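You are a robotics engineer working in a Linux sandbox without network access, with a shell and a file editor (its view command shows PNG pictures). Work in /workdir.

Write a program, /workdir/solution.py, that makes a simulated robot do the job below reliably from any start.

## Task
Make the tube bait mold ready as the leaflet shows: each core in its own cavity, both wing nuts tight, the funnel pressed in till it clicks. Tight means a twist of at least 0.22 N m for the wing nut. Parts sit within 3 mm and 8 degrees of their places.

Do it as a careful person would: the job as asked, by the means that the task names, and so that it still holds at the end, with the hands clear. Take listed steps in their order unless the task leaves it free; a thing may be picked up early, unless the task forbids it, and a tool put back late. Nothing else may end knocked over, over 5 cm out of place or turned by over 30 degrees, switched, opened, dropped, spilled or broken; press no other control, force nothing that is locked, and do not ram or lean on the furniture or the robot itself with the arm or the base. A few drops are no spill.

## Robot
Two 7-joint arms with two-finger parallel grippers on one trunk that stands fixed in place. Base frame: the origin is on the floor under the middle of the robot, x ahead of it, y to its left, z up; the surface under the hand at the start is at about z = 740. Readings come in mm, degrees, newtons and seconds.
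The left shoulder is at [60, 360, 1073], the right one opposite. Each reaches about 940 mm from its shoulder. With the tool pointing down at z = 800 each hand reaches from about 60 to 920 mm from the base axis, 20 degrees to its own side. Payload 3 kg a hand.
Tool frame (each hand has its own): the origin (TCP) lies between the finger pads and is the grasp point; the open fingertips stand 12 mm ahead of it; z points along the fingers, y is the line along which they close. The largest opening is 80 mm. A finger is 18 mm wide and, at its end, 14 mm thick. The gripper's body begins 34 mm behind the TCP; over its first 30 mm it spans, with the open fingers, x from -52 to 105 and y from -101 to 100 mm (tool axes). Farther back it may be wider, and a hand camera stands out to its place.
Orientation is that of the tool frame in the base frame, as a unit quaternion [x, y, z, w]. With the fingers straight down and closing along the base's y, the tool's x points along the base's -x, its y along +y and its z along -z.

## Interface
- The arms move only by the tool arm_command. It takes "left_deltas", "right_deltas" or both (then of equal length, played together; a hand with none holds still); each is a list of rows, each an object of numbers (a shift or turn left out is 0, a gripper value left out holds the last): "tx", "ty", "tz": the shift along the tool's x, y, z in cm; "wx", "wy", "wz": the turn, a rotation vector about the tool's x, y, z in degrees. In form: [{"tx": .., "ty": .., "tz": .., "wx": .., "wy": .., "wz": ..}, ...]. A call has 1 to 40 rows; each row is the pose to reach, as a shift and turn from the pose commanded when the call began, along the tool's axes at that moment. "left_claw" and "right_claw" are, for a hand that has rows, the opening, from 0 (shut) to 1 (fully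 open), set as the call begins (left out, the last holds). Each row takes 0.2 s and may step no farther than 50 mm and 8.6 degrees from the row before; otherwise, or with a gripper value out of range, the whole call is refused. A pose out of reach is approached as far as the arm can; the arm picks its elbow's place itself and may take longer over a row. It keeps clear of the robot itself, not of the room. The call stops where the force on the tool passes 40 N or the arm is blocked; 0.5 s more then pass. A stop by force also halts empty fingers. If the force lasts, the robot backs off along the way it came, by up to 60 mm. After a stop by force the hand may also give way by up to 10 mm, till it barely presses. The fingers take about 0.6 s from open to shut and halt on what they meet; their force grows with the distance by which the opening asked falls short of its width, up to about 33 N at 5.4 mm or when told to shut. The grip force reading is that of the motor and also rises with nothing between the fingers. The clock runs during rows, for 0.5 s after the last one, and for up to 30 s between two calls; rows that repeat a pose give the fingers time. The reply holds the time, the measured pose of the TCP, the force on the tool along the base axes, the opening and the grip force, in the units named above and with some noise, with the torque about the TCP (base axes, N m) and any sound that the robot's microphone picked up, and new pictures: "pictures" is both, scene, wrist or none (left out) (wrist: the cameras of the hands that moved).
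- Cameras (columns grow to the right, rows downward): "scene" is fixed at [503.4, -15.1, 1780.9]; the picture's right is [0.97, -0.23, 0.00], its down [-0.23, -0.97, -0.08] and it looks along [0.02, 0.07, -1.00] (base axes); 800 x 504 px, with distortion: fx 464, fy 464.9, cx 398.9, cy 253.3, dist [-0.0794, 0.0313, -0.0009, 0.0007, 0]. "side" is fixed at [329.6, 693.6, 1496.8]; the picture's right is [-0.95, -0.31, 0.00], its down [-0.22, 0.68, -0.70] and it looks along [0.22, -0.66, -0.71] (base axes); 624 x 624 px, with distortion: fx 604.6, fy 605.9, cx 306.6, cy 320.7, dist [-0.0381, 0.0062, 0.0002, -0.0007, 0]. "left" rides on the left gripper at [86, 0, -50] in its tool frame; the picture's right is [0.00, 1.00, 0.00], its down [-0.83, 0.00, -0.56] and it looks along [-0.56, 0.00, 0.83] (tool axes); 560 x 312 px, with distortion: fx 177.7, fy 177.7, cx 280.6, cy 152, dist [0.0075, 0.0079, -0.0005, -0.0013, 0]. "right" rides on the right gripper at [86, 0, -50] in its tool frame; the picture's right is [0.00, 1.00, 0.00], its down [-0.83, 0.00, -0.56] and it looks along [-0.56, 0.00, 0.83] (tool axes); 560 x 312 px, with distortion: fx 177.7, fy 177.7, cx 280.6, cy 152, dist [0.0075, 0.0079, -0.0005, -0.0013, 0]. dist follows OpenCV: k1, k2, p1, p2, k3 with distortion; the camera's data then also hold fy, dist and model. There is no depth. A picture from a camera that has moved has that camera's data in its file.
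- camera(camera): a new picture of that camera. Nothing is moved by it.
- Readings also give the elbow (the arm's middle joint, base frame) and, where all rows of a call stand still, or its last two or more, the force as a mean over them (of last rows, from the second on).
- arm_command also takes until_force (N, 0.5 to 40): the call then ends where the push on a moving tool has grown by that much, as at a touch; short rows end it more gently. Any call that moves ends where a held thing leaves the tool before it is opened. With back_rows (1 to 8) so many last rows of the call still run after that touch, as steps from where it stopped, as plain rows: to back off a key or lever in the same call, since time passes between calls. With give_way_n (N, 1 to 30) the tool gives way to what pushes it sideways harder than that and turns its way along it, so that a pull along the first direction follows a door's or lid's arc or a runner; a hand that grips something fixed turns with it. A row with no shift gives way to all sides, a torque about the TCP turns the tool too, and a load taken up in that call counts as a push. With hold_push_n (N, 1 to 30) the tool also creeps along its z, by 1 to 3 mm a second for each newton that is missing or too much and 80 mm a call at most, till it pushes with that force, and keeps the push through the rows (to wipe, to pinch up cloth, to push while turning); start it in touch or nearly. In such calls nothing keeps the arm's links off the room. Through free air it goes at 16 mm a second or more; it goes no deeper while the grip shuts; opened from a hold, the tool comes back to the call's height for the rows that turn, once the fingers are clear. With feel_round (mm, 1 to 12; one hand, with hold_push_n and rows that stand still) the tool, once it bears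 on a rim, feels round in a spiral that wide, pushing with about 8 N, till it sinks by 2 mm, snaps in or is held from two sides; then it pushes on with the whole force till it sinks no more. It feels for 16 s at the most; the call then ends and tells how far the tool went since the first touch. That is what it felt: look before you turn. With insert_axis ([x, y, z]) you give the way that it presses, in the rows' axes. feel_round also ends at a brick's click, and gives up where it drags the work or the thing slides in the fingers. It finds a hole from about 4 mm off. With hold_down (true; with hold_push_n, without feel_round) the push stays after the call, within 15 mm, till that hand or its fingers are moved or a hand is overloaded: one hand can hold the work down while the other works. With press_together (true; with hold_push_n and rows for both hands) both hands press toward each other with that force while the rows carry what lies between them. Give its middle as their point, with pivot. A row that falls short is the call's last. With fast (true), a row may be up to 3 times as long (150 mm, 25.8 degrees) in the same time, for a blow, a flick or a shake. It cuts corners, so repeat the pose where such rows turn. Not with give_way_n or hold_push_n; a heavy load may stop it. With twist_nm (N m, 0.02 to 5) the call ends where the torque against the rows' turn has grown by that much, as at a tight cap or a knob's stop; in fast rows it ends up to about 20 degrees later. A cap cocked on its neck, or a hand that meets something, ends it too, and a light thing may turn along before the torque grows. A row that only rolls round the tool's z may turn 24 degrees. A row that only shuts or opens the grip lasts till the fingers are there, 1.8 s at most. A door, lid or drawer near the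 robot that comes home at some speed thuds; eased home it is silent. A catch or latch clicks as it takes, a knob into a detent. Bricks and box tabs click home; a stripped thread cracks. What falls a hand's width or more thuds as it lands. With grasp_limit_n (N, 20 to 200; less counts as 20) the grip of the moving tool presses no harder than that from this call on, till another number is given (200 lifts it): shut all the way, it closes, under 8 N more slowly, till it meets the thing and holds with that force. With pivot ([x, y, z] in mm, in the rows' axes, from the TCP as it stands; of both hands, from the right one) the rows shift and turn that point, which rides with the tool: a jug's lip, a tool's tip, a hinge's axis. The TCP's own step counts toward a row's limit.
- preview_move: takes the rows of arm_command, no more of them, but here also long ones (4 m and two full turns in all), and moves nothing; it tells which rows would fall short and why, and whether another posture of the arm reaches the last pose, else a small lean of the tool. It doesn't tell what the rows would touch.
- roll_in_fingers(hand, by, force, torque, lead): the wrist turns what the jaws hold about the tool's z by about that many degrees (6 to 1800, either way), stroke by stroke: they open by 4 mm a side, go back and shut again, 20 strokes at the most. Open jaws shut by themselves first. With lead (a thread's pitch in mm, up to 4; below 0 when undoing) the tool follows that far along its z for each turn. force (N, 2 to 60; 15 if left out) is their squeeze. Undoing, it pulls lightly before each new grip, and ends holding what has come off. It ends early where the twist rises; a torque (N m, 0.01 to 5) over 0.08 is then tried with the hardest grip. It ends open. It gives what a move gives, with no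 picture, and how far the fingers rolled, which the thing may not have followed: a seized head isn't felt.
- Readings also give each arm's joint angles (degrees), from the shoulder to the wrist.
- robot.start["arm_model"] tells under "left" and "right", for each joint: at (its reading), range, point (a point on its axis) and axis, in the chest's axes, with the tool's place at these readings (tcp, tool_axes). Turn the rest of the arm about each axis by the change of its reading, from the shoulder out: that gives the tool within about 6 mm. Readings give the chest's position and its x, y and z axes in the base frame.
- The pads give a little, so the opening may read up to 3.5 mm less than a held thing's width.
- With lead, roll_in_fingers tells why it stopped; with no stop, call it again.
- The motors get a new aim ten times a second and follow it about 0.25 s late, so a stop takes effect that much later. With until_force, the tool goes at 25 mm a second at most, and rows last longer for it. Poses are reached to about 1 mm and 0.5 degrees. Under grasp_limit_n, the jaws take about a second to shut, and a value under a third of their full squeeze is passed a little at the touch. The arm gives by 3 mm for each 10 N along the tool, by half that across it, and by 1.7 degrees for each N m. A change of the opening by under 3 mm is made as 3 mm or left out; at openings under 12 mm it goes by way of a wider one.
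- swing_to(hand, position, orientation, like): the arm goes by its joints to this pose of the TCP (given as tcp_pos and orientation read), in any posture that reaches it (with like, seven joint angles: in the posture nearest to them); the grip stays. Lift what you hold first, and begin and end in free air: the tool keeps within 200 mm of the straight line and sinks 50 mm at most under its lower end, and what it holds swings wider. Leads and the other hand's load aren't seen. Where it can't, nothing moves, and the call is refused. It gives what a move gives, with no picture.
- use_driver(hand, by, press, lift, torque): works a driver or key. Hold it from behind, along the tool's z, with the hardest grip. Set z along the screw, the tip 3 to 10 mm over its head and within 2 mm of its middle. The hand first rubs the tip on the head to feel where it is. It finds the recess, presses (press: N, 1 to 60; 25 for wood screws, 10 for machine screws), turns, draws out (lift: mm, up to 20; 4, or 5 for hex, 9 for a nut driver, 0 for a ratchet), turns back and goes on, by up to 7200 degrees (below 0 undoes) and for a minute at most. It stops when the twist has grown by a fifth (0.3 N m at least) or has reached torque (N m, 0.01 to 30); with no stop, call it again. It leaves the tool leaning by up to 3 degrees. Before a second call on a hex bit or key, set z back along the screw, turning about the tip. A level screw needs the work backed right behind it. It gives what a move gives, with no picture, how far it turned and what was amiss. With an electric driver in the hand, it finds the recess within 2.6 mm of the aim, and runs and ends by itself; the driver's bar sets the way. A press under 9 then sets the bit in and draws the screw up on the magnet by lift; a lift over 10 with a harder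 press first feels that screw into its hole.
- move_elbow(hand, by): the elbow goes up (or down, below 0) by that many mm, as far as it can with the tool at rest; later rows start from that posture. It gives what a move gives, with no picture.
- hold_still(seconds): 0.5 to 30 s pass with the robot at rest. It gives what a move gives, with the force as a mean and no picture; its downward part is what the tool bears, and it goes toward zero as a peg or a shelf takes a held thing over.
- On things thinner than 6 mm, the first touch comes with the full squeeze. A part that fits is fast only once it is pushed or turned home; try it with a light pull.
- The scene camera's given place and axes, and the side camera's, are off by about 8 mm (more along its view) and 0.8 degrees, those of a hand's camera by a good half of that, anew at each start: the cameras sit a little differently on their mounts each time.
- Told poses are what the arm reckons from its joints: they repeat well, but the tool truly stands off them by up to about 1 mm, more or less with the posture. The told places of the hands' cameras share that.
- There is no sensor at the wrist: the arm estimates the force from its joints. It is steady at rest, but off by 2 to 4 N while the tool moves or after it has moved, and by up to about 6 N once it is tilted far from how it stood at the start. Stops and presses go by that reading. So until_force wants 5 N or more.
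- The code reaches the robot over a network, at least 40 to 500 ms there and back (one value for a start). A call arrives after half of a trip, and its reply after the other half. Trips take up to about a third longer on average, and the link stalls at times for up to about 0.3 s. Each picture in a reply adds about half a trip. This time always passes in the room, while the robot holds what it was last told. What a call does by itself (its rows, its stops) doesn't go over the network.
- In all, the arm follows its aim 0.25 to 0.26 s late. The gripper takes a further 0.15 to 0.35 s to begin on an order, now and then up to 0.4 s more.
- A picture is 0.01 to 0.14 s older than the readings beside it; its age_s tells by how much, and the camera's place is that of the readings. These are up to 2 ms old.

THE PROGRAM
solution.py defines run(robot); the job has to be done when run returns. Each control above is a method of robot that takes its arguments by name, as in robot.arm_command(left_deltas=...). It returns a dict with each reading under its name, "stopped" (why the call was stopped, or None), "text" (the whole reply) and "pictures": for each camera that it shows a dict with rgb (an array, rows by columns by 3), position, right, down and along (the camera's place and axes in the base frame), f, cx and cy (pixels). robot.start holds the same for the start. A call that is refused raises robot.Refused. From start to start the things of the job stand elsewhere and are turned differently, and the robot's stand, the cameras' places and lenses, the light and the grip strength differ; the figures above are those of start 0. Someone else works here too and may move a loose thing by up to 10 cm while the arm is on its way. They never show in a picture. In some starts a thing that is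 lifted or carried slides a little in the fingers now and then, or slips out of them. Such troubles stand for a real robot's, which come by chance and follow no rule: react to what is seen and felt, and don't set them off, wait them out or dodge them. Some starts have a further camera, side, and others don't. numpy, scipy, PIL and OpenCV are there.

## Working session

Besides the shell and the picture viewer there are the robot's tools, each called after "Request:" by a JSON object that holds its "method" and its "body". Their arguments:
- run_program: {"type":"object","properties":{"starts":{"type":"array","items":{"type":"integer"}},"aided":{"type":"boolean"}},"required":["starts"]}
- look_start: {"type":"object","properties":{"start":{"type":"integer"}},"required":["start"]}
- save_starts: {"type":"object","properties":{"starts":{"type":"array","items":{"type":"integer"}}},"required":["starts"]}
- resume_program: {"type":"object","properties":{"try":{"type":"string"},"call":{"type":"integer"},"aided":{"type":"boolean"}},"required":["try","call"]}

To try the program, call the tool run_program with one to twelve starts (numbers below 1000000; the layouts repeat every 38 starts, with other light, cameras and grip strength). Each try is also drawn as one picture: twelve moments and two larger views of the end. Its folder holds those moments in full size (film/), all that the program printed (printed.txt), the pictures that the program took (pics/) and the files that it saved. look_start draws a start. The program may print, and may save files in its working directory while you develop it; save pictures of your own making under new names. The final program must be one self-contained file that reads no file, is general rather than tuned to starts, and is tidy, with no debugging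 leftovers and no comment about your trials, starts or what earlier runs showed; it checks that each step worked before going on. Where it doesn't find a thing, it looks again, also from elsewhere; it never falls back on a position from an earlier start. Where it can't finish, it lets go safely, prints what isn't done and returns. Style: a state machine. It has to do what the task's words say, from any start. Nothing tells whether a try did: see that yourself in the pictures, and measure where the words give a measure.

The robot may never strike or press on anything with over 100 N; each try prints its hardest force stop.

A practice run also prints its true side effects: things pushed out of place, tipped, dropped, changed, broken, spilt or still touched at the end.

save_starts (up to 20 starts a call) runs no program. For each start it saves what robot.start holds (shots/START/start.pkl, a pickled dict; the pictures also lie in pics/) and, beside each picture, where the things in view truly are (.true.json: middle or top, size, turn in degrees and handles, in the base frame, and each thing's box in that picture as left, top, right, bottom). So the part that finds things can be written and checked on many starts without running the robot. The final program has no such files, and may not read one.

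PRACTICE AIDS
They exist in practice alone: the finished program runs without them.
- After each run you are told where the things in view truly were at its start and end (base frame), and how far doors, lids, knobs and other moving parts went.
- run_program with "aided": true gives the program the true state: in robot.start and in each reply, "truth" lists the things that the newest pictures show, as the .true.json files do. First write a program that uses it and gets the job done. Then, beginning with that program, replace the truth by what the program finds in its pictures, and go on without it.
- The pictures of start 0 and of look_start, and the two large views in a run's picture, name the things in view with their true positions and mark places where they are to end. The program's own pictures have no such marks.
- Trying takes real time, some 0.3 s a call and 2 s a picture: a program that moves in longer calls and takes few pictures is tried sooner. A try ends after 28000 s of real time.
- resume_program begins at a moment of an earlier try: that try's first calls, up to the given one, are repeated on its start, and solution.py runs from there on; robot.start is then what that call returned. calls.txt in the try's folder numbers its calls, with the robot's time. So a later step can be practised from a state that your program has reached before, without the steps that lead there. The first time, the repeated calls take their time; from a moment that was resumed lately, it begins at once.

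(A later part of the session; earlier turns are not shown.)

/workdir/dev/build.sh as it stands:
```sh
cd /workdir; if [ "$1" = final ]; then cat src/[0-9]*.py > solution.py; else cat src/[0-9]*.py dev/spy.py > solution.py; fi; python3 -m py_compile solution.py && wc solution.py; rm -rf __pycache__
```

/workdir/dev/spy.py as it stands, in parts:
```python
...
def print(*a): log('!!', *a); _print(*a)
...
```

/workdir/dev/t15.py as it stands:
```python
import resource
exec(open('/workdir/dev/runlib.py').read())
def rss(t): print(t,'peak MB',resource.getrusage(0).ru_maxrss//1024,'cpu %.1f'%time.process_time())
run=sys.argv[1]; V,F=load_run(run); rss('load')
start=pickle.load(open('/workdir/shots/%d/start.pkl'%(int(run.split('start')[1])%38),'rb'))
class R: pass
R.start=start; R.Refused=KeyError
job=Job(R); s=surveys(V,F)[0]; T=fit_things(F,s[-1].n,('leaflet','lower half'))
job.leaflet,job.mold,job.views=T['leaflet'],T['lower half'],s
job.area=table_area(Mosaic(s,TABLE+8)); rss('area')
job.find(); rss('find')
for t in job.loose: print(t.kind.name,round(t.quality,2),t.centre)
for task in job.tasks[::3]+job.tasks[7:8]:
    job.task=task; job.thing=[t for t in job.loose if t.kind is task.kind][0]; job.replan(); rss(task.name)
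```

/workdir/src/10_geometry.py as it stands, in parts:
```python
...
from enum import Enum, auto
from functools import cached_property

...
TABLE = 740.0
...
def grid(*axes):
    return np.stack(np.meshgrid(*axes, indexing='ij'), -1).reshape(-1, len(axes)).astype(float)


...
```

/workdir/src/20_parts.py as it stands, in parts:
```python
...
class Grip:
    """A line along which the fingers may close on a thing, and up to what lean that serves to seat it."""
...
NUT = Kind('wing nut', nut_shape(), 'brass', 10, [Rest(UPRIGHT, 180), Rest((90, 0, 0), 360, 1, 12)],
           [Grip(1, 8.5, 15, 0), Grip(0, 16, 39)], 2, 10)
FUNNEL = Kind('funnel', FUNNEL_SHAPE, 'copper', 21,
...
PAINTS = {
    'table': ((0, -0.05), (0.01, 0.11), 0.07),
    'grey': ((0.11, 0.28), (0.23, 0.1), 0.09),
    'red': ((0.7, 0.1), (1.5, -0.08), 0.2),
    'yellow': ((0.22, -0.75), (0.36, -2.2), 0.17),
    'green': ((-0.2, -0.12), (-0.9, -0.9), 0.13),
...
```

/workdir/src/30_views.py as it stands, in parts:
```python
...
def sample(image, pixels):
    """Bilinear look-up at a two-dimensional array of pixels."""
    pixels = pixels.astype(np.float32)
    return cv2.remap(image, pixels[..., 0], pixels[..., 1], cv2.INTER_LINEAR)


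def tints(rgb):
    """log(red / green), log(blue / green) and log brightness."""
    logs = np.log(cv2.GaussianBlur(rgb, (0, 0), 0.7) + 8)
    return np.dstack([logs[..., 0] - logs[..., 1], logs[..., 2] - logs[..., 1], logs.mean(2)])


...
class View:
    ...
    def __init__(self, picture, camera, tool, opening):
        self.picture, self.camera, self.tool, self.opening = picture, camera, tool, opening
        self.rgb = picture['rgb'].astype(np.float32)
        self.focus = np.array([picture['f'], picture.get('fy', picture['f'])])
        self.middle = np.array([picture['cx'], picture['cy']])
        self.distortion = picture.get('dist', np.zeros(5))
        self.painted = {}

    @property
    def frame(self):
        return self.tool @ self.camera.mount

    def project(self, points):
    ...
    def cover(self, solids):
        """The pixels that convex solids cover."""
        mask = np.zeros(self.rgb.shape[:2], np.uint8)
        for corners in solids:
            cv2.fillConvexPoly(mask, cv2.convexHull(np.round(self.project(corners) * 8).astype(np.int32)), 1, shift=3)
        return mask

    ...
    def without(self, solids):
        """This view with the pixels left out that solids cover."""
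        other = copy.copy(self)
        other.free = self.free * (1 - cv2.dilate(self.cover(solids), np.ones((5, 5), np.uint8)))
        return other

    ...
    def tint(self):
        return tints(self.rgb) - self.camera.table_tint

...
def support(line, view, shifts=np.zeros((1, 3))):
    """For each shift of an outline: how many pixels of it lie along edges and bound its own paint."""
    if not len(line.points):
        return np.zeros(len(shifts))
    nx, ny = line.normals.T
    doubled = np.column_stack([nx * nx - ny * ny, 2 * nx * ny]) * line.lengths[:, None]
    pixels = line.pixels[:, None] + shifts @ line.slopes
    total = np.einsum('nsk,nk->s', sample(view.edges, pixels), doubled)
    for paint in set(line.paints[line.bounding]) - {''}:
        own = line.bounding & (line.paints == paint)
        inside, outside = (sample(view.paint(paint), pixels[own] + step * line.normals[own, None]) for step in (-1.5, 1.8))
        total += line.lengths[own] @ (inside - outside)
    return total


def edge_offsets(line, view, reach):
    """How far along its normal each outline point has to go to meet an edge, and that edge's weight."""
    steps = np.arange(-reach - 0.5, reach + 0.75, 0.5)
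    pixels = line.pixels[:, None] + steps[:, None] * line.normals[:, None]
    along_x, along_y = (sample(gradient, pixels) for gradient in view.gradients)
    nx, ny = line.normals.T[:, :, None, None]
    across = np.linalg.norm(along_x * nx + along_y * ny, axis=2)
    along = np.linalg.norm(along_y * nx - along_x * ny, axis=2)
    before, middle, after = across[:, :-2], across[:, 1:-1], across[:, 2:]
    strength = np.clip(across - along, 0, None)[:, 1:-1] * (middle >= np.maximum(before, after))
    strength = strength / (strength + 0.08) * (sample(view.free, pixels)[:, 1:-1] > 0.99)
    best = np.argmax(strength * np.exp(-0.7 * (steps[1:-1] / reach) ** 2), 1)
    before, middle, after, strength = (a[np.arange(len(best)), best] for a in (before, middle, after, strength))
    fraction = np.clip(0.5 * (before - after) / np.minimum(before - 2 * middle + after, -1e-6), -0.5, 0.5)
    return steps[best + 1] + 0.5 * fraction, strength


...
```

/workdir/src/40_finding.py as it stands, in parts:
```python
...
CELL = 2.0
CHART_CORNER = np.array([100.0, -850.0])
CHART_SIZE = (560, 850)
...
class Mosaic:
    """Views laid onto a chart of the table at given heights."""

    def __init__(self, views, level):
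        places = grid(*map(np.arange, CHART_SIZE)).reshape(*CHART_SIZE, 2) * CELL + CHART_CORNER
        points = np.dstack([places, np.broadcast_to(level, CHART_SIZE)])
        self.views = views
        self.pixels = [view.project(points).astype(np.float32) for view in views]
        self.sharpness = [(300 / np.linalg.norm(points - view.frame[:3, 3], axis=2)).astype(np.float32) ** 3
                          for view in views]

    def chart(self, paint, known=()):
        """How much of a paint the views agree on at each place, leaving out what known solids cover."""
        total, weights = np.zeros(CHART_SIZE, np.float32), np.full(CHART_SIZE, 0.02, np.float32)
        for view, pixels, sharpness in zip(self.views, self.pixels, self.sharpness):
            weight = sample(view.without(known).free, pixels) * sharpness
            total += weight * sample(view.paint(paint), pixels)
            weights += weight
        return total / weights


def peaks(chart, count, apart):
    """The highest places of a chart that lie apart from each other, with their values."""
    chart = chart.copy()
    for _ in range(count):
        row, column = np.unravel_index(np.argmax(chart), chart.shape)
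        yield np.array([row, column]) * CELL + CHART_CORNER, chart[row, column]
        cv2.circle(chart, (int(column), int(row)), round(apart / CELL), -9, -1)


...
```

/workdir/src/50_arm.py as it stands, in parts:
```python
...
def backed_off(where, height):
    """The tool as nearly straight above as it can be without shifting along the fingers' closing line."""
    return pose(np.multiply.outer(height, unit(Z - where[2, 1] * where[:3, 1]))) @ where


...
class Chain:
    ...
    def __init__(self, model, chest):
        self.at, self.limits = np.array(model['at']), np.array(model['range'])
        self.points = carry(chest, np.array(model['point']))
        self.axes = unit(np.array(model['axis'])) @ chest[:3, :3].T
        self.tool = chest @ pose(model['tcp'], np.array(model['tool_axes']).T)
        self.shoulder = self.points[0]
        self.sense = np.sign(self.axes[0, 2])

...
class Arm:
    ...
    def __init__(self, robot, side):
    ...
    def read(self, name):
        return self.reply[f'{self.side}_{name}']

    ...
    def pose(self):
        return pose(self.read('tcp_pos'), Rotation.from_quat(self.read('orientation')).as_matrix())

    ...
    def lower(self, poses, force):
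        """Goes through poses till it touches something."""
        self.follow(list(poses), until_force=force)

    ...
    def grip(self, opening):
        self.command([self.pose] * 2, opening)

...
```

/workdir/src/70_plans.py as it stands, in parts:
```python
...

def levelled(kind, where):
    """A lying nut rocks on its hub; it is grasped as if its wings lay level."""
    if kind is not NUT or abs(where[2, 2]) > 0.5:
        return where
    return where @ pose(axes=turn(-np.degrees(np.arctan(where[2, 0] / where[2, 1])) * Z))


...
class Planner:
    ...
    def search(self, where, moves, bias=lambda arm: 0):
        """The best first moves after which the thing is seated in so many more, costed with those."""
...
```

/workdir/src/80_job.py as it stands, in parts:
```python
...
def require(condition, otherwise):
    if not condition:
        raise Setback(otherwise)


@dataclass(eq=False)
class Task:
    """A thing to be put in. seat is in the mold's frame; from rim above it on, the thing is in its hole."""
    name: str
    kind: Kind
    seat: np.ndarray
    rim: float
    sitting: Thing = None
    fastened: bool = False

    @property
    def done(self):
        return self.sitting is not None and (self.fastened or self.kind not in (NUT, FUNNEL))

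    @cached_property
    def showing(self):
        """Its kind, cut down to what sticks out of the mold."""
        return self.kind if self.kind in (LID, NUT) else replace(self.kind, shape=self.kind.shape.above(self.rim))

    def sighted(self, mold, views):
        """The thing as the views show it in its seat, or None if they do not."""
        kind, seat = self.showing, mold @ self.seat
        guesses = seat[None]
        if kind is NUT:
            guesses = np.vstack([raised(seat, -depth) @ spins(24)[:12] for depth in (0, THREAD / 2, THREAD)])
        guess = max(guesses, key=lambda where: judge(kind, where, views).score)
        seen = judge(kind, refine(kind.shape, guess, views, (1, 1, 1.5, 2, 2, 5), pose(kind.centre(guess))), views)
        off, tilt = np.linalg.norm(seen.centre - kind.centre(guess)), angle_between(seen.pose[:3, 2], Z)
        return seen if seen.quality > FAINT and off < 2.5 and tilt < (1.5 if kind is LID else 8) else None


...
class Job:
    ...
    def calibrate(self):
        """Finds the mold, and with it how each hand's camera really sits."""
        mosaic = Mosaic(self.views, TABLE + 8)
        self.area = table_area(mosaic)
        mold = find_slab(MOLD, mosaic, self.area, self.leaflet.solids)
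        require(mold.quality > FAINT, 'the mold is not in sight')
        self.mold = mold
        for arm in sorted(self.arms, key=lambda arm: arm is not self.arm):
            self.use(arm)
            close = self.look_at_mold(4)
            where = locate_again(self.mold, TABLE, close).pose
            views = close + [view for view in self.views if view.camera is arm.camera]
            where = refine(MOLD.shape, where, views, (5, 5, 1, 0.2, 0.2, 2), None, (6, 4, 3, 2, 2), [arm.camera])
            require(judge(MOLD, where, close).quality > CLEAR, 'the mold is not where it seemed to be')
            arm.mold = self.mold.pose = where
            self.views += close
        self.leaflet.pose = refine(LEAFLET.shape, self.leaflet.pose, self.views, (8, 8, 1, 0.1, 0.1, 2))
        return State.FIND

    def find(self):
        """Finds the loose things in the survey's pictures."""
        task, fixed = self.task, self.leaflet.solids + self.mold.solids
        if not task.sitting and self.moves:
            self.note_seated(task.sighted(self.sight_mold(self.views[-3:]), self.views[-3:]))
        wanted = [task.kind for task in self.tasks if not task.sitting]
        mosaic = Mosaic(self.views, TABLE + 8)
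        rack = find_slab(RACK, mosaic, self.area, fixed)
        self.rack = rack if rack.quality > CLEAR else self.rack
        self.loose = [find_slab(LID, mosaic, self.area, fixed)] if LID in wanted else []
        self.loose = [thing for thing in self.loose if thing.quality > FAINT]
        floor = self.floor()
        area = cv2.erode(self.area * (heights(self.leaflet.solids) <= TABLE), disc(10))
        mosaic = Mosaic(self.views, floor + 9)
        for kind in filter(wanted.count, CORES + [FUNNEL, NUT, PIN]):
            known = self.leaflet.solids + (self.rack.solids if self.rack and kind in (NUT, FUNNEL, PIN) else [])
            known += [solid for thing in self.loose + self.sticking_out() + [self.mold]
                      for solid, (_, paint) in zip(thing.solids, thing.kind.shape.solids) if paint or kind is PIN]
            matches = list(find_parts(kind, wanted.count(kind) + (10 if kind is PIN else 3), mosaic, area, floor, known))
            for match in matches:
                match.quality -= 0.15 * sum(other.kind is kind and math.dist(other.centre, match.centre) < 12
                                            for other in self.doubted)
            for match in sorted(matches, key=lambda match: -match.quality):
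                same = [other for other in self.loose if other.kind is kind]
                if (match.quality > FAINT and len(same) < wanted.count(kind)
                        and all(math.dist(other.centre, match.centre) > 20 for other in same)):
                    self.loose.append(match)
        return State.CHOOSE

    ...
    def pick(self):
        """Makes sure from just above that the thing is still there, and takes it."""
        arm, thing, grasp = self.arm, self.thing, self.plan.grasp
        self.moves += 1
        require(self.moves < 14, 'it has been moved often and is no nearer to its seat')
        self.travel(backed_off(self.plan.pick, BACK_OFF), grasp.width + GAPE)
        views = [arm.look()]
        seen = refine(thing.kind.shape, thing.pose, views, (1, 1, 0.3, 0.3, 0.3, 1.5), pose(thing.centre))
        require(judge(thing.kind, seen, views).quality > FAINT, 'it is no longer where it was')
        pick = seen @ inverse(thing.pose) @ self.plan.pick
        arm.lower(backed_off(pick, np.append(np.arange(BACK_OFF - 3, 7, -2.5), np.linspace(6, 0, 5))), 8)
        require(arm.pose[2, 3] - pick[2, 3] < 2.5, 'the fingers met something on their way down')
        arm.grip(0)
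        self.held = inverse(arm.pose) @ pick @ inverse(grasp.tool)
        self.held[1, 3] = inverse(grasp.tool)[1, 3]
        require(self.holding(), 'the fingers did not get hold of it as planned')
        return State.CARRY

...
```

```bash
cd /workdir && cat > dev/ed.py <<'EOF'
import glob
def path(n): return glob.glob('/workdir/src/%s_*'%n)[0]
def sub(n, old, new, count=1):
    p=path(n); s=open(p).read(); assert s.count(old)>=1, (p, old[:70]); open(p,'w').write(s.replace(old,new,count))
def between(n, a, b, new):
    p=path(n); s=open(p).read(); i=s.index(a); j=s.index(b,i); open(p,'w').write(s[:i]+new+s[j:])
EOF
python3 - <<'EOF'
exec(open('/workdir/dev/ed.py').read())
sub(10,'from functools import cached_property','from functools import cached_property, lru_cache')
sub(30,'cv2.GaussianBlur(rgb, (0, 0), 0.7) + 8)','cv2.GaussianBlur(np.float32(rgb), (0, 0), 0.7) + 8)')
sub(30,"self.rgb = picture['rgb'].astype(np.float32)","self.rgb = picture['rgb']")
sub(30,"        self.painted = {}\n","")
between(30,"    @cached_property\n    def tint(self):","@dataclass\nclass Trace",'''    @lru_cache(12)
    def paint(self, name):
        """How much each pixel looks like a paint. 'odd' is whatever small thing stands out from its ground."""
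        if name == 'odd':
            apart = (tints(self.rgb) - tints(cv2.medianBlur(self.rgb, 21))) * np.float32((3, 2, 1))
            return 1 - 1 / (1 + np.einsum('ijk,ijk->ij', apart, apart) / 0.25 ** 2)
        red, blue, light = cv2.split(tints(self.rgb) - self.camera.table_tint)
        if name == 'paper':
            return self.paint('grey') * np.clip(1 + 2.5 * light, 0, 1)
        (red_from, blue_from), (red_to, blue_to), width = PAINTS[name]
        red, blue, red_span, blue_span = red - red_from, blue - blue_from, red_to - red_from, blue_to - blue_from
        along = np.clip((red * red_span + blue * blue_span) / (red_span ** 2 + blue_span ** 2), 0, 1)
        return 1 / (1 + (((red - along * red_span) ** 2 + (blue - along * blue_span) ** 2) / width ** 2) ** 2)

    @lru_cache(5)
    def gradients(self):
        """Colour gradients along columns and rows, relative to the brightness there."""
        smooth = cv2.GaussianBlur(np.float32(self.rgb), (0, 0), 0.6)
        level = cv2.GaussianBlur(smooth.mean(2), (0, 0), 4)[..., None] + 25
        return [cv2.Scharr(smooth, -1, *order) / 32 / level for order in ((1, 0), (0, 1))]

    @lru_cache(8)
    def edges(self):
        """The edges' doubled direction at each pixel, as a vector that is 1 long for a clear edge."""
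        gx, gy = self.gradients()
        field = cv2.GaussianBlur(np.dstack([(gx * gx - gy * gy).sum(2), (2 * gx * gy).sum(2)]), (0, 0), 0.5)
        return field / (np.linalg.norm(field, axis=2, keepdims=True) + 0.05 ** 2) * self.free[..., None]


''')
sub(30,'sample(view.edges, pixels)','sample(view.edges(), pixels)')
sub(30,'in view.gradients)','in view.gradients())')
between(40,"    def __init__(self, views, level):","def peaks(",'''    def __init__(self, views, level):
        places = grid(*map(np.arange, CHART_SIZE)).reshape(*CHART_SIZE, 2) * CELL + CHART_CORNER
        strips = np.array_split(np.dstack([places, np.broadcast_to(level, CHART_SIZE)]), 8)
        self.views, self.pixels, self.sharpness = views, [], []
        for view in views:
            self.pixels.append(np.vstack([np.clip(view.project(strip), -9, 9999).round().astype(np.int16) for strip in strips]))
            distance = np.vstack([np.linalg.norm(strip - view.frame[:3, 3], axis=2) for strip in strips])
            self.sharpness.append(np.float16((300 / distance) ** 3))

    def chart(self, paint, known=()):
        """How much of a paint the views agree on at each place, leaving out what known solids cover."""
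        total, weights = np.zeros(CHART_SIZE, np.float32), np.full(CHART_SIZE, 0.02, np.float32)
        for view, pixels, sharpness in zip(self.views, self.pixels, self.sharpness):
            free, painted = (cv2.remap(image, pixels, None, cv2.INTER_NEAREST)
                             for image in (view.without(known).free, view.paint(paint)))
            total += free * sharpness * painted
            weights += free * sharpness
        return total / weights


''')
sub(80,'''        mosaic = Mosaic(self.views, TABLE + 8)
        rack = find_slab''','''        mosaic = Mosaic(self.views, TABLE + 8)
        rack = find_slab''')
sub(80,'''        mosaic = Mosaic(self.views, floor + 9)
''','''        del mosaic
        mosaic = Mosaic(self.views, floor + 9)
''')
sub(20,'Grip(0, 16, 39)','Grip(0, 14.3, 39)')
EOF
sed -i 's/^run=sys.argv\[1\]; V,F=load_run(run); rss/run=sys.argv[1]; V,F=load_run(run); V={k:v for k,v in V.items() if k<32}; rss/' dev/t15.py; python3 dev/t15.py runs/019_start4; python3 -c "
import resource,numpy,cv2,scipy.spatial; print(resource.getrusage(0).ru_maxrss//1024)"
```

```text
load peak MB 145 cpu 0.8
area peak MB 221 cpu 1.5
find peak MB 357 cpu 15.8
upper half 0.88 [ 654.88 -271.61  747.09]
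red core 1.1 [693.89 257.97 751.37]
yellow core 0.81 [673.96 384.02 751.33]
green core 0.88 [812.9   66.66 751.4 ]
blue core 0.86 [609.61   8.97 751.77]
funnel 0.95 [ 835.49 -118.83  750.65]
wing nut 0.81 [559.34 -44.67 748.33]
wing nut 0.75 [579.99  89.63 747.89]
dowel pin 0.72 [ 781.41 -163.29  752.61]
dowel pin 0.7 [ 596.   -133.69  752.8 ]
red core peak MB 357 cpu 16.0
blue core peak MB 357 cpu 16.1
upper half peak MB 357 cpu 16.3
funnel peak MB 357 cpu 17.2
first wing nut peak MB 357 cpu 19.2
77
```

```bash
cd /workdir && python3 - <<'EOF'
exec(open('/workdir/dev/ed.py').read())
sub(80,'''        require(arm.pose[2, 3] - pick[2, 3] < 2.5, 'the fingers met something on their way down')
        arm.grip(0)
''','''        require(arm.pose[2, 3] - pick[2, 3] < 2.5, 'the fingers met something on their way down')
        if lies_flat(thing.kind, seen):
            arm.lower(backed_off(arm.pose, -np.arange(0.7, 6, 0.7)), 5)
        arm.grip(0)
''')
sub(70,'''def levelled(kind, where):
    """A lying nut rocks on its hub; it is grasped as if its wings lay level."""
    if kind is not NUT or abs(where[2, 2]) > 0.5:
''','''def lies_flat(kind, where):
    """A lying nut rocks on its hub, so that a wing tip may be as low as the table."""
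    return kind is NUT and abs(where[2, 2]) < 0.5


def levelled(kind, where):
    """A lying nut is grasped as if its wings lay level."""
    if not lies_flat(kind, where):
''')
EOF
cat > dev/sum.py <<'EOF'
import sys,glob,re
for d in sorted(glob.glob('/workdir/runs/%s_start*'%sys.argv[1]),key=lambda d:int(d.split('start')[1])):
    try: L=open(d+'/out.txt').read().splitlines()
    except Exception: print(d,'no log'); continue
    print('==',d.split('/')[-1],L[-1][:90] if L else '')
    st=''
    for i,l in enumerate(L):
        if re.match('[A-Z_]+ .*call',l): st=l
        if l.startswith('!!') and 'ready' not in l: print('  ',l[3:110],'@',st.split()[0],re.search(r'call (\d+)',st).group(1),'L%d'%(i+1))
        if 'Traceback' in l: print('\n'.join(L[-5:]))
EOF
sh dev/build.sh
```

```text
 1814 10586 88672 solution.py
```

Request:
{"method": "run_program", "body": {"starts": [1,2,3,4,5,6,7,8], "aided": true}}

```text
start 1: the program ran to its end; ended at 1300 s after 657 calls; force stops 0; side effects: none; picture: runs/020_start1/film.png
truly, at the start (base frame, mm): mold core middle [586.0, 87.0, 751.0], turned 17.0 degrees; mold core middle [627.0, 248.0, 751.0], turned -25.0 degrees; mold core middle [639.0, 95.0, 751.0], turned -22.0 degrees; mold core middle [564.0, 229.0, 751.0], turned -22.0 degrees; dowel pin middle [850.0, -351.0, 753.0], turned -157.0 degrees; dowel pin middle [736.0, -286.0, 753.0], turned -58.0 degrees; upper mold half middle [605.0, -317.0, 763.0], turned -70.0 degrees; wing nut middle [633.0, 5.0, 748.0], turned 35.0 degrees; wing nut middle [738.0, -443.0, 748.0], turned -149.0 degrees; sprue funnel middle [608.0, -57.0, 751.0], turned -15.0 degrees
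truly, at the end (base frame, mm): mold core middle [701.0, -27.0, 771.0], turned -89.0 degrees; mold core middle [704.0, -56.0, 771.0], turned -90.0 degrees; mold core middle [706.0, -84.0, 771.0], turned -89.0 degrees; mold core middle [709.0, -111.0, 771.0], turned -88.0 degrees; dowel pin middle [750.0, -138.0, 770.0], turned 158.0 degrees; dowel pin middle [750.0, -1.0, 770.0], turned -88.0 degrees; upper mold half middle [720.0, -70.0, 791.0], turned -90.0 degrees; wing nut middle [714.0, -2.0, 795.0], turned -3.0 degrees; wing nut middle [714.0, -138.0, 795.0], turned 179.0 degrees; sprue funnel middle [754.0, -69.0, 791.0], turned 179.0 degrees
The mold is ready.

start 2: the program ran to its end; ended at 1869 s after 804 calls; force stops 0; side effects: none; picture: runs/020_start2/film.png
truly, at the start (base frame, mm): mold core middle [623.0, 319.0, 751.0], turned -77.0 degrees; mold core middle [601.0, 264.0, 751.0], turned -52.0 degrees; mold core middle [775.0, 220.0, 751.0], turned -106.0 degrees; mold core middle [748.0, 319.0, 751.0], turned 161.0 degrees; dowel pin middle [722.0, -353.0, 753.0], turned 180.0 degrees; dowel pin middle [722.0, -145.0, 753.0], turned -117.0 degrees; upper mold half middle [637.0, -190.0, 763.0], turned -88.0 degrees; wing nut middle [573.0, 74.0, 748.0], turned 95.0 degrees; wing nut middle [542.0, -166.0, 748.0], turned -140.0 degrees; sprue funnel middle [841.0, -189.0, 751.0], turned -95.0 degrees; pin rack middle [765.0, -230.0, 748.0], turned -90.0 degrees; mold leaflet middle [928.0, 138.0, 873.0], turned -92.0 degrees
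truly, at the end (base frame, mm): mold core middle [651.0, 72.0, 771.0], turned -89.0 degrees; mold core middle [654.0, 44.0, 771.0], turned -90.0 degrees; mold core middle [656.0, 16.0, 771.0], turned -90.0 degrees; mold core middle [659.0, -12.0, 771.0], turned -90.0 degrees; dowel pin middle [700.0, -38.0, 770.0], turned -142.0 degrees; upper mold half middle [670.0, 30.0, 791.0], turned -90.0 degrees; wing nut middle [664.0, 98.0, 795.0], turned -62.0 degrees; wing nut middle [664.0, -38.0, 795.0], turned 120.0 degrees; sprue funnel middle [704.0, 30.0, 791.0], turned -159.0 degrees
red core: it has slipped
upper half: it does not go in
second wing nut: the hand did not come clear
The mold is ready.

start 3: the program ran to its end; ended at 2104 s after 925 calls; force stops 0; side effects: none; picture: runs/020_start3/film.png
truly, at the start (base frame, mm): mold core middle [514.0, 57.0, 751.0], turned -7.0 degrees; mold core middle [636.0, 237.0, 751.0], turned 101.0 degrees; mold core middle [711.0, 154.0, 751.0], turned 23.0 degrees; mold core middle [490.0, -11.0, 751.0], turned -19.0 degrees; dowel pin middle [670.0, -212.0, 753.0], turned 124.0 degrees; dowel pin middle [481.0, -66.0, 753.0], turned 152.0 degrees; upper mold half middle [611.0, -352.0, 763.0], turned -92.0 degrees; wing nut middle [448.0, -311.0, 748.0], turned 178.0 degrees; wing nut middle [463.0, -494.0, 748.0], turned -178.0 degrees; sprue funnel middle [530.0, -422.0, 751.0], turned -8.0 degrees; pin rack middle [715.0, -330.0, 748.0], turned -90.0 degrees
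truly, at the end (base frame, mm): mold core middle [601.0, -28.0, 771.0], turned -90.0 degrees; mold core middle [603.0, -56.0, 771.0], turned -90.0 degrees; mold core middle [606.0, -83.0, 771.0], turned -88.0 degrees; mold core middle [609.0, -112.0, 771.0], turned -91.0 degrees; dowel pin middle [650.0, -138.0, 770.0], turned 12.0 degrees; dowel pin middle [650.0, -2.0, 770.0], turned 13.0 degrees; upper mold half middle [621.0, -69.0, 791.0], turned -90.0 degrees; wing nut middle [614.0, -2.0, 795.0], turned -42.0 degrees; wing nut middle [614.0, -138.0, 795.0], turned -58.0 degrees; sprue funnel middle [655.0, -69.0, 791.0], turned 14.0 degrees
red core: the arm did not get there (stopped in row 4 (left hand): the held thing left the tool; the commanded pose is now the measured one)
red core: the arm did not get there (stopped in row 5 (right hand): the held thing left the tool; the commanded pose is now the measured one)
second wing nut: the arm did not get there (stopped in row 17 (right hand): the held thing left the tool; the commanded pose is now the measured one)
second wing nut: it has slipped
The mold is ready.

start 4: the program ran to its end; ended at 1833 s after 767 calls; force stops 0; side effects: none; picture: runs/020_start4/film.png
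truly, at the start (base frame, mm): mold core middle [692.0, 246.0, 751.0], turned 171.0 degrees; mold core middle [688.0, 388.0, 751.0], turned -73.0 degrees; mold core middle [827.0, 76.0, 751.0], turned -59.0 degrees; mold core middle [616.0, -10.0, 751.0], turned -158.0 degrees; dowel pin middle [781.0, -164.0, 753.0], turned 132.0 degrees; dowel pin middle [597.0, -134.0, 753.0], turned -74.0 degrees; upper mold half middle [655.0, -271.0, 763.0], turned -116.0 degrees; wing nut middle [578.0, 89.0, 748.0], turned -159.0 degrees; wing nut middle [560.0, -46.0, 748.0], turned 102.0 degrees; sprue funnel middle [839.0, -118.0, 751.0], turned 15.0 degrees; pin rack middle [815.0, -280.0, 748.0], turned -90.0 degrees
truly, at the end (base frame, mm): mold core middle [701.0, 23.0, 771.0], turned -90.0 degrees; mold core middle [704.0, -6.0, 771.0], turned -91.0 degrees; mold core middle [706.0, -34.0, 771.0], turned -90.0 degrees; mold core middle [708.0, -62.0, 771.0], turned -89.0 degrees; dowel pin middle [750.0, 48.0, 770.0], turned 177.0 degrees; dowel pin middle [750.0, -88.0, 770.0], turned 92.0 degrees; upper mold half middle [719.0, -19.0, 791.0], turned -90.0 degrees; wing nut middle [714.0, 48.0, 795.0], turned 171.0 degrees; wing nut middle [714.0, -88.0, 795.0], turned 168.0 degrees; sprue funnel middle [753.0, -19.0, 791.0], turned 173.0 degrees
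second wing nut: the arm did not get there (stopped in row 16 (right hand): the held thing left the tool; the commanded pose is now the measured one)
The mold is ready.

start 5: the program ran to its end; ended at 1610 s after 730 calls; force stops 0; side effects: none; picture: runs/020_start5/film.png
truly, at the start (base frame, mm): mold core middle [603.0, 262.0, 751.0], turned -98.0 degrees; mold core middle [478.0, 497.0, 751.0], turned -94.0 degrees; mold core middle [456.0, 302.0, 751.0], turned -153.0 degrees; mold core middle [561.0, 460.0, 751.0], turned -180.0 degrees; dowel pin middle [461.0, 139.0, 753.0], turned 11.0 degrees; dowel pin middle [710.0, -61.0, 753.0], turned 65.0 degrees; upper mold half middle [535.0, -122.0, 763.0], turned -65.0 degrees; wing nut middle [550.0, 329.0, 748.0], turned -15.0 degrees; wing nut middle [479.0, 66.0, 748.0], turned -76.0 degrees; sprue funnel middle [639.0, -125.0, 751.0], turned -79.0 degrees; pin rack middle [715.0, -180.0, 748.0], turned -90.0 degrees
truly, at the end (base frame, mm): mold core middle [601.0, 122.0, 771.0], turned -90.0 degrees; mold core middle [603.0, 94.0, 771.0], turned -90.0 degrees; mold core middle [606.0, 66.0, 771.0], turned -90.0 degrees; mold core middle [609.0, 39.0, 771.0], turned -90.0 degrees; dowel pin middle [650.0, 148.0, 770.0], turned -126.0 degrees; dowel pin middle [650.0, 12.0, 770.0], turned 35.0 degrees; upper mold half middle [621.0, 80.0, 791.0], turned -90.0 degrees; wing nut middle [614.0, 12.0, 795.0], turned -50.0 degrees; wing nut middle [614.0, 148.0, 795.0], turned -59.0 degrees; sprue funnel middle [655.0, 80.0, 791.0], turned 7.0 degrees
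first wing nut: it does not get tight
The mold is ready.

start 6: the program ran to its end; ended at 1817 s after 766 calls; force stops 0; side effects: none; picture: runs/020_start6/film.png
truly, at the start (base frame, mm): mold core middle [714.0, 112.0, 751.0], turned -23.0 degrees; mold core middle [683.0, 278.0, 751.0], turned 95.0 degrees; mold core middle [619.0, 208.0, 751.0], turned -32.0 degrees; mold core middle [441.0, 90.0, 751.0], turned -79.0 degrees; dowel pin middle [617.0, 131.0, 753.0], turned -138.0 degrees; dowel pin middle [789.0, -333.0, 753.0], turned -49.0 degrees; upper mold half middle [539.0, -184.0, 763.0], turned 58.0 degrees; wing nut middle [759.0, -109.0, 748.0], turned -136.0 degrees; wing nut middle [378.0, 100.0, 748.0], turned -61.0 degrees; sprue funnel middle [414.0, -37.0, 751.0], turned 153.0 degrees; pin rack middle [665.0, -230.0, 748.0], turned -90.0 degrees
truly, at the end (base frame, mm): mold core middle [551.0, 72.0, 771.0], turned -88.0 degrees; mold core middle [553.0, 44.0, 771.0], turned -88.0 degrees; mold core middle [556.0, 16.0, 771.0], turned -90.0 degrees; mold core middle [558.0, -11.0, 771.0], turned -88.0 degrees; dowel pin middle [600.0, 98.0, 770.0], turned -123.0 degrees; dowel pin middle [600.0, -38.0, 770.0], turned 60.0 degrees; upper mold half middle [570.0, 31.0, 791.0], turned -90.0 degrees; wing nut middle [564.0, -38.0, 795.0], turned -128.0 degrees; wing nut middle [564.0, 98.0, 795.0], turned -119.0 degrees; sprue funnel middle [604.0, 31.0, 791.0], turned 44.0 degrees
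yellow core: the arm did not get there (stopped in row 4 (left hand): the held thing left the tool; the commanded pose is now the measured one)
second dowel pin: the arm did not get there (stopped in row 5 (right hand): the held thing left the tool; the commanded pose is now the measured one)
The mold is ready.

start 7: the program ran to its end; ended at 2053 s after 925 calls; force stops 3, the hardest at 60 N; side effects: none; picture: runs/020_start7/film.png
truly, at the start (base frame, mm): mold core middle [717.0, 202.0, 751.0], turned -150.0 degrees; mold core middle [528.0, 111.0, 751.0], turned 159.0 degrees; mold core middle [772.0, 12.0, 751.0], turned -113.0 degrees; mold core middle [511.0, 328.0, 751.0], turned -107.0 degrees; dowel pin middle [785.0, -166.0, 753.0], turned 65.0 degrees; dowel pin middle [470.0, -170.0, 753.0], turned 64.0 degrees; upper mold half middle [564.0, -230.0, 763.0], turned -80.0 degrees; wing nut middle [494.0, -77.0, 748.0], turned 176.0 degrees; wing nut middle [429.0, -228.0, 748.0], turned 67.0 degrees; sprue funnel middle [793.0, -287.0, 751.0], turned -74.0 degrees; pin rack middle [715.0, -280.0, 748.0], turned -90.0 degrees
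truly, at the end (base frame, mm): mold core middle [601.0, 22.0, 771.0], turned -90.0 degrees; mold core middle [561.0, 103.0, 748.0], turned -136.0 degrees; mold core middle [606.0, -34.0, 771.0], turned -90.0 degrees; mold core middle [609.0, -62.0, 771.0], turned -90.0 degrees; dowel pin middle [650.0, 48.0, 770.0], turned 98.0 degrees; dowel pin middle [650.0, -88.0, 770.0], turned 83.0 degrees; upper mold half middle [619.0, -20.0, 791.0], turned -90.0 degrees; wing nut middle [614.0, 48.0, 795.0], turned -13.0 degrees; wing nut middle [614.0, -88.0, 795.0], turned -158.0 degrees; sprue funnel middle [653.0, -20.0, 791.0], turned 175.0 degrees
yellow core: the arm did not get there (stopped in row 8 (left hand): the held thing left the tool; the commanded pose is now the measured one)
upper half: the arm did not get there (stopped in row 5 (right hand): the held thing left the tool; the commanded pose is now the measured one)
second wing nut: the fingers met something
second wing nut: the fingers met something
second wing nut: the fingers met something
The mold is ready.

start 8: the program ran to its end; ended at 1598 s after 745 calls; force stops 1, the hardest at 40 N; side effects: none; picture: runs/020_start8/film.png
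truly, at the start (base frame, mm): mold core middle [514.0, 220.0, 751.0], turned -147.0 degrees; mold core middle [797.0, 212.0, 751.0], turned -150.0 degrees; mold core middle [611.0, 328.0, 751.0], turned -171.0 degrees; mold core middle [477.0, 131.0, 751.0], turned 31.0 degrees; dowel pin middle [811.0, -32.0, 753.0], turned -136.0 degrees; dowel pin middle [481.0, -223.0, 753.0], turned -166.0 degrees; upper mold half middle [573.0, -343.0, 763.0], turned -113.0 degrees; wing nut middle [449.0, -88.0, 748.0], turned -8.0 degrees; wing nut middle [446.0, -295.0, 748.0], turned 89.0 degrees; sprue funnel middle [760.0, -165.0, 751.0], turned 149.0 degrees; pin rack middle [715.0, -280.0, 748.0], turned -90.0 degrees; mold leaflet middle [956.0, -73.0, 873.0], turned -89.0 degrees
truly, at the end (base frame, mm): mold core middle [601.0, 22.0, 771.0], turned -91.0 degrees; mold core middle [603.0, -6.0, 771.0], turned -90.0 degrees; mold core middle [606.0, -34.0, 771.0], turned -90.0 degrees; mold core middle [609.0, -62.0, 771.0], turned -90.0 degrees; dowel pin middle [650.0, 48.0, 770.0], turned -15.0 degrees; dowel pin middle [650.0, -88.0, 770.0], turned 34.0 degrees; upper mold half middle [619.0, -19.0, 791.0], turned -90.0 degrees; wing nut middle [614.0, 48.0, 795.0], turned -54.0 degrees; wing nut middle [614.0, -88.0, 795.0], turned 143.0 degrees; sprue funnel middle [653.0, -19.0, 791.0], turned 164.0 degrees
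first wing nut: the fingers met something
The mold is ready.
```

```bash
cd /workdir; python3 dev/sum.py 020 | grep -v 'held thing left'; grep -h 'sighted' runs/020_start7/out.txt | grep -v 'wing nut' | cut -c1-170 | head -24
```

```text
== 020_start1 END [call 657 clock 1300 real 1663 pics 96]
== 020_start2 END [call 804 clock 1869 real 2409 pics 135]
   red core: it has slipped @ SEAT 91 L160
   upper half: it does not go in @ SEAT 239 L476
   second wing nut: the hand did not come clear @ SEAT 534 L868
== 020_start3 END [call 925 clock 2104 real 2511 pics 167]
   second wing nut: it has slipped @ CARRY 626 L1029
== 020_start4 END [call 767 clock 1833 real 2259 pics 126]
== 020_start5 END [call 730 clock 1610 real 2022 pics 108]
   first wing nut: it does not get tight @ TIGHTEN 260 L677
== 020_start6 END [call 766 clock 1817 real 2248 pics 138]
== 020_start7 END [call 925 clock 2053 real 2500 pics 180]
   second wing nut: the fingers met something @ TIGHTEN 556 L910
   second wing nut: the fingers met something @ TIGHTEN 607 L994
   second wing nut: the fingers met something @ TIGHTEN 668 L1077
== 020_start8 END [call 745 clock 1598 real 2023 pics 114]
   first wing nut: the fingers met something @ TIGHTEN 266 L509
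   sighted yes d[-0.1  0.7 -0.3] red core q1.05 [601.4  23.3 770.4] yaw -88 tilt 2 | off [ 0.4  1.3 -0.6] yaw -90 tilt 0 [31]
   sighted yes d[ 0.9 -0.7  0.4] yellow core q0.36 [604.   -6.4 771.9] yaw -91 tilt 2 | off [  3.  -28.4   0.9] yaw -90 tilt 0 [48, 49, 50]
   sighted yes d[-0.   0.3 -0.2] green core q1.04 [606.2 -32.8 770.8] yaw -88 tilt 0 | off [ 0.2  1.2 -0.2] yaw -90 tilt 0 [55]
   sighted yes d[0.2 0.8 0. ] blue core q1.01 [609.  -60.4 770.9] yaw -89 tilt 1 | off [-0.   1.6 -0.1] yaw -90 tilt 0 [60]
   sighted yes d[-0.1 -0.1 -0.5] dowel pin q0.45 [649.6  48.6 768.9] yaw -90 tilt 0 | off [-0.4  0.6 -1.1] yaw 97 tilt 0 [65]
   sighted yes d[-0.1  0.2  0.1] dowel pin q0.51 [650.2 -87.4 769.5] yaw -90 tilt 1 | off [ 0.2  0.6 -0.5] yaw 83 tilt 0 [70]
   sighted yes d[-0.1 -0.2 -0.1] red core q0.97 [601.2  22.2 770.9] yaw -89 tilt 0 | off [ 0.2  0.2 -0.1] yaw -90 tilt 0 [71, 72]
   sighted yes d[-0.3 -0.5 -0. ] yellow core q0.38 [603.2  -6.7 771.5] yaw -92 tilt 2 | off [-2.8 27.3  0.5] yaw -90 tilt 0 [71, 72]
   sighted yes d[-0.3  1.1  0.4] green core q1.10 [605.9 -32.2 771.6] yaw -88 tilt 1 | off [-0.1  1.8  0.6] yaw -90 tilt 0 [71, 72]
   sighted yes d[-0.2  0.7  0.3] blue core q1.01 [608.8 -60.3 771.1] yaw -88 tilt 1 | off [-0.2  1.7  0.1] yaw -90 tilt 0 [71, 72]
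   sighted yes d[-0.4  0.1 -0.1] dowel pin q0.54 [650.   48.5 769.4] yaw -90 tilt 2 | off [-0.   0.5 -0.6] yaw 97 tilt 0 [71, 72]
   sighted yes d[-0.2  0.2  0.1] dowel pin q0.68 [650.2 -87.4 769.5] yaw -90 tilt 1 | off [ 0.2  0.6 -0.5] yaw 83 tilt 0 [71, 72]
   sighted NO d[-0.2  0.1 -0.7] upper half q0.26 [619.9 -19.2 789.8] yaw -90 tilt 1 | off [ 55.9 209.8  26.8] yaw -80 tilt 0 [89, 90, 91]
   sighted yes d[-0.6 -0.5 -0.2] upper half q0.85 [619.1 -19.7 790.3] yaw -90 tilt 0 | off [ 0.1  0.3 -0.7] yaw -90 tilt 0 [96]
   sighted yes d[-0.9 -0.1  0.3] funnel q0.58 [653.6 -19.4 791.9] yaw -91 tilt 2 | off [-0.4  0.6 -0.1] yaw 175 tilt 0 [177]
   sighted yes d[-1.9 -1.  -1.2] funnel q1.10 [652.8 -20.  790.2] yaw -90 tilt 5 | off [-0.2 -0.  -0.8] yaw 175 tilt 0 [178, 179]
```

```bash
cd /workdir && cat > dev/c.sh <<'EOF'
# c.sh RUN from to : compact log lines
sed -n "$2,$3p" /workdir/runs/$1/out.txt | grep -v '^    pic' | sed -e "s/'hold_push_n'/HP/; s/'twist_nm'/TW/; s/'[a-z]*_claw'/c/; s/'until_force'/UF/; s/'pictures': 'wrist'/P/; s/ ([a-z]* hand)//; s/the force on the tool changed by as much as was asked/touch/; s/^ *//; s/, /,/g" | { if [ -z "$4" ]; then sed -e "s/ q \[[^]]* \([-0-9]*\)\]/ q7 \1/"; else cat; fi; } | cut -c1-${5:-170}
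EOF
n=$(grep -n '!! first wing nut' runs/020_start8/out.txt | head -1 | cut -d: -f1); sh dev/c.sh 020_start8 $((n-14)) $n; echo; n=$(grep -n '!! second wing nut' runs/020_start7/out.txt | head -1 | cut -d: -f1); sh dev/c.sh 020_start7 $((n-10)) $n q
```

```text
CHOOSE first wing nut  [call 266 clock 691 real 770]
TIGHTEN first wing nut  [call 266 clock 691 real 770]
c267 l 2 {c: 0.62} [612.7,48.5,839.8] F [-0.7,-0.6,-0.3] Mz 0.05 w 49.8 q7 20 
c268 l 5  [614.0,48.5,836.7] F [0.4,-1.4,-1.5] Mz 0.12 w 49.8 q7 23 
c269 l 2 {P} [614.0,48.6,836.7] F [0.2,-1.3,-1.4] Mz 0.11 w 49.8 q7 23 
mold [620.5 -18.8 739.6] moved [ 0.5  0.9 -0.1] 0.09
sighted yes d[-0.2 -0.3 -0.6] wing nut q0.74 [614.1  49.1 801. ] yaw -3 tilt 1 | off [ 0.1  1.1 -1. ] yaw 3 tilt 0 [74]
c270 l 2  [614.8,48.8,835.3] F [-0.7,-1.1,0.7] Mz 0.11 w 49.8 q7 17 
c271 l 16 {UF: 8} [614.4,49.3,799.1] F [-1.3,-0.7,0.5] Mz 0.23 w 49.8 q7 15 
c272 l 2 {c: 0.0} [614.0,48.7,799.1] F [-0.8,-3.4,-0.6] Mz 0.16 w 15.0 q7 15 
c273 l 20 {TW: 0.45,HP: 6} [614.4,48.7,798.1] F [-0.5,-1.9,5.3] Mz 0.1 w 14.1 q7 -119 
c274 l 2 {c: 0.62} [614.4,48.7,798.1] F [-0.7,-0.8,0.2] Mz 0.11 w 50.1 q7 -119 
c275 l 9  [614.6,49.5,796.2] F [0.2,-0.9,0.6] Mz 0.12 w 50.1 q7 -98 ['stops so far: 1,the hardest at 40 N','stopped in row 3: the force on the tool passed its limit at 40
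!! first wing nut: the fingers met something

c559 r 2 {P} [614.0,-86.5,834.9] F [0.6,-0.9,-0.5] Mz -0.1 w 50.0 q [ 30  31  -4 112   4  37 -49] 
mold [620.2 -19.8 739.6] moved [ 0.5 -0.6  0. ] -0.06
sighted yes d[-0.9  0.2  0.2] wing nut q0.46 [613.4 -87.7 801.7] yaw -91 tilt 0 | off [-0.6  0.3 -0.3] yaw -105 tilt 0 [118]
c560 r 3  [614.5,-88.3,834.3] F [-0.5,0.0,-0.5] Mz -0.17 w 50.0 q [ 27  31  -1 112   0  37 -63] 
c561 r 16 {UF: 8} [614.1,-87.7,799.0] F [-0.8,0.1,0.2] Mz 0.0 w 50.0 q [ 26  36   0 111   1  34 -64] 
c562 r 2 {c: 0.0} [614.0,-87.6,799.1] F [-0.9,0.0,0.1] Mz 0.05 w 14.7 q [ 26  36   0 111   1  34 -64] 
c563 r 13 {TW: 0.45,HP: 6} [614.2,-87.5,798.5] F [-2.6,-1.7,6.3] Mz -0.09 w 14.3 q [ 44  38 -18 111  20  35  27] 
c564 r 2 {c: 0.62} [614.2,-87.5,798.5] F [-0.6,-0.3,0.5] Mz -0.13 w 50.3 q [ 44  37 -18 111  20  35  27] 
c565 r 9  [613.4,-87.3,796.4] F [-0.8,-0.3,-0.4] Mz -0.06 w 50.3 q [ 28  36  -2 111   2  33 -43] ['stops so far: 1,the hardest at 40 N','stopped in row 6: the force on th
!! second wing nut: the fingers met something
```

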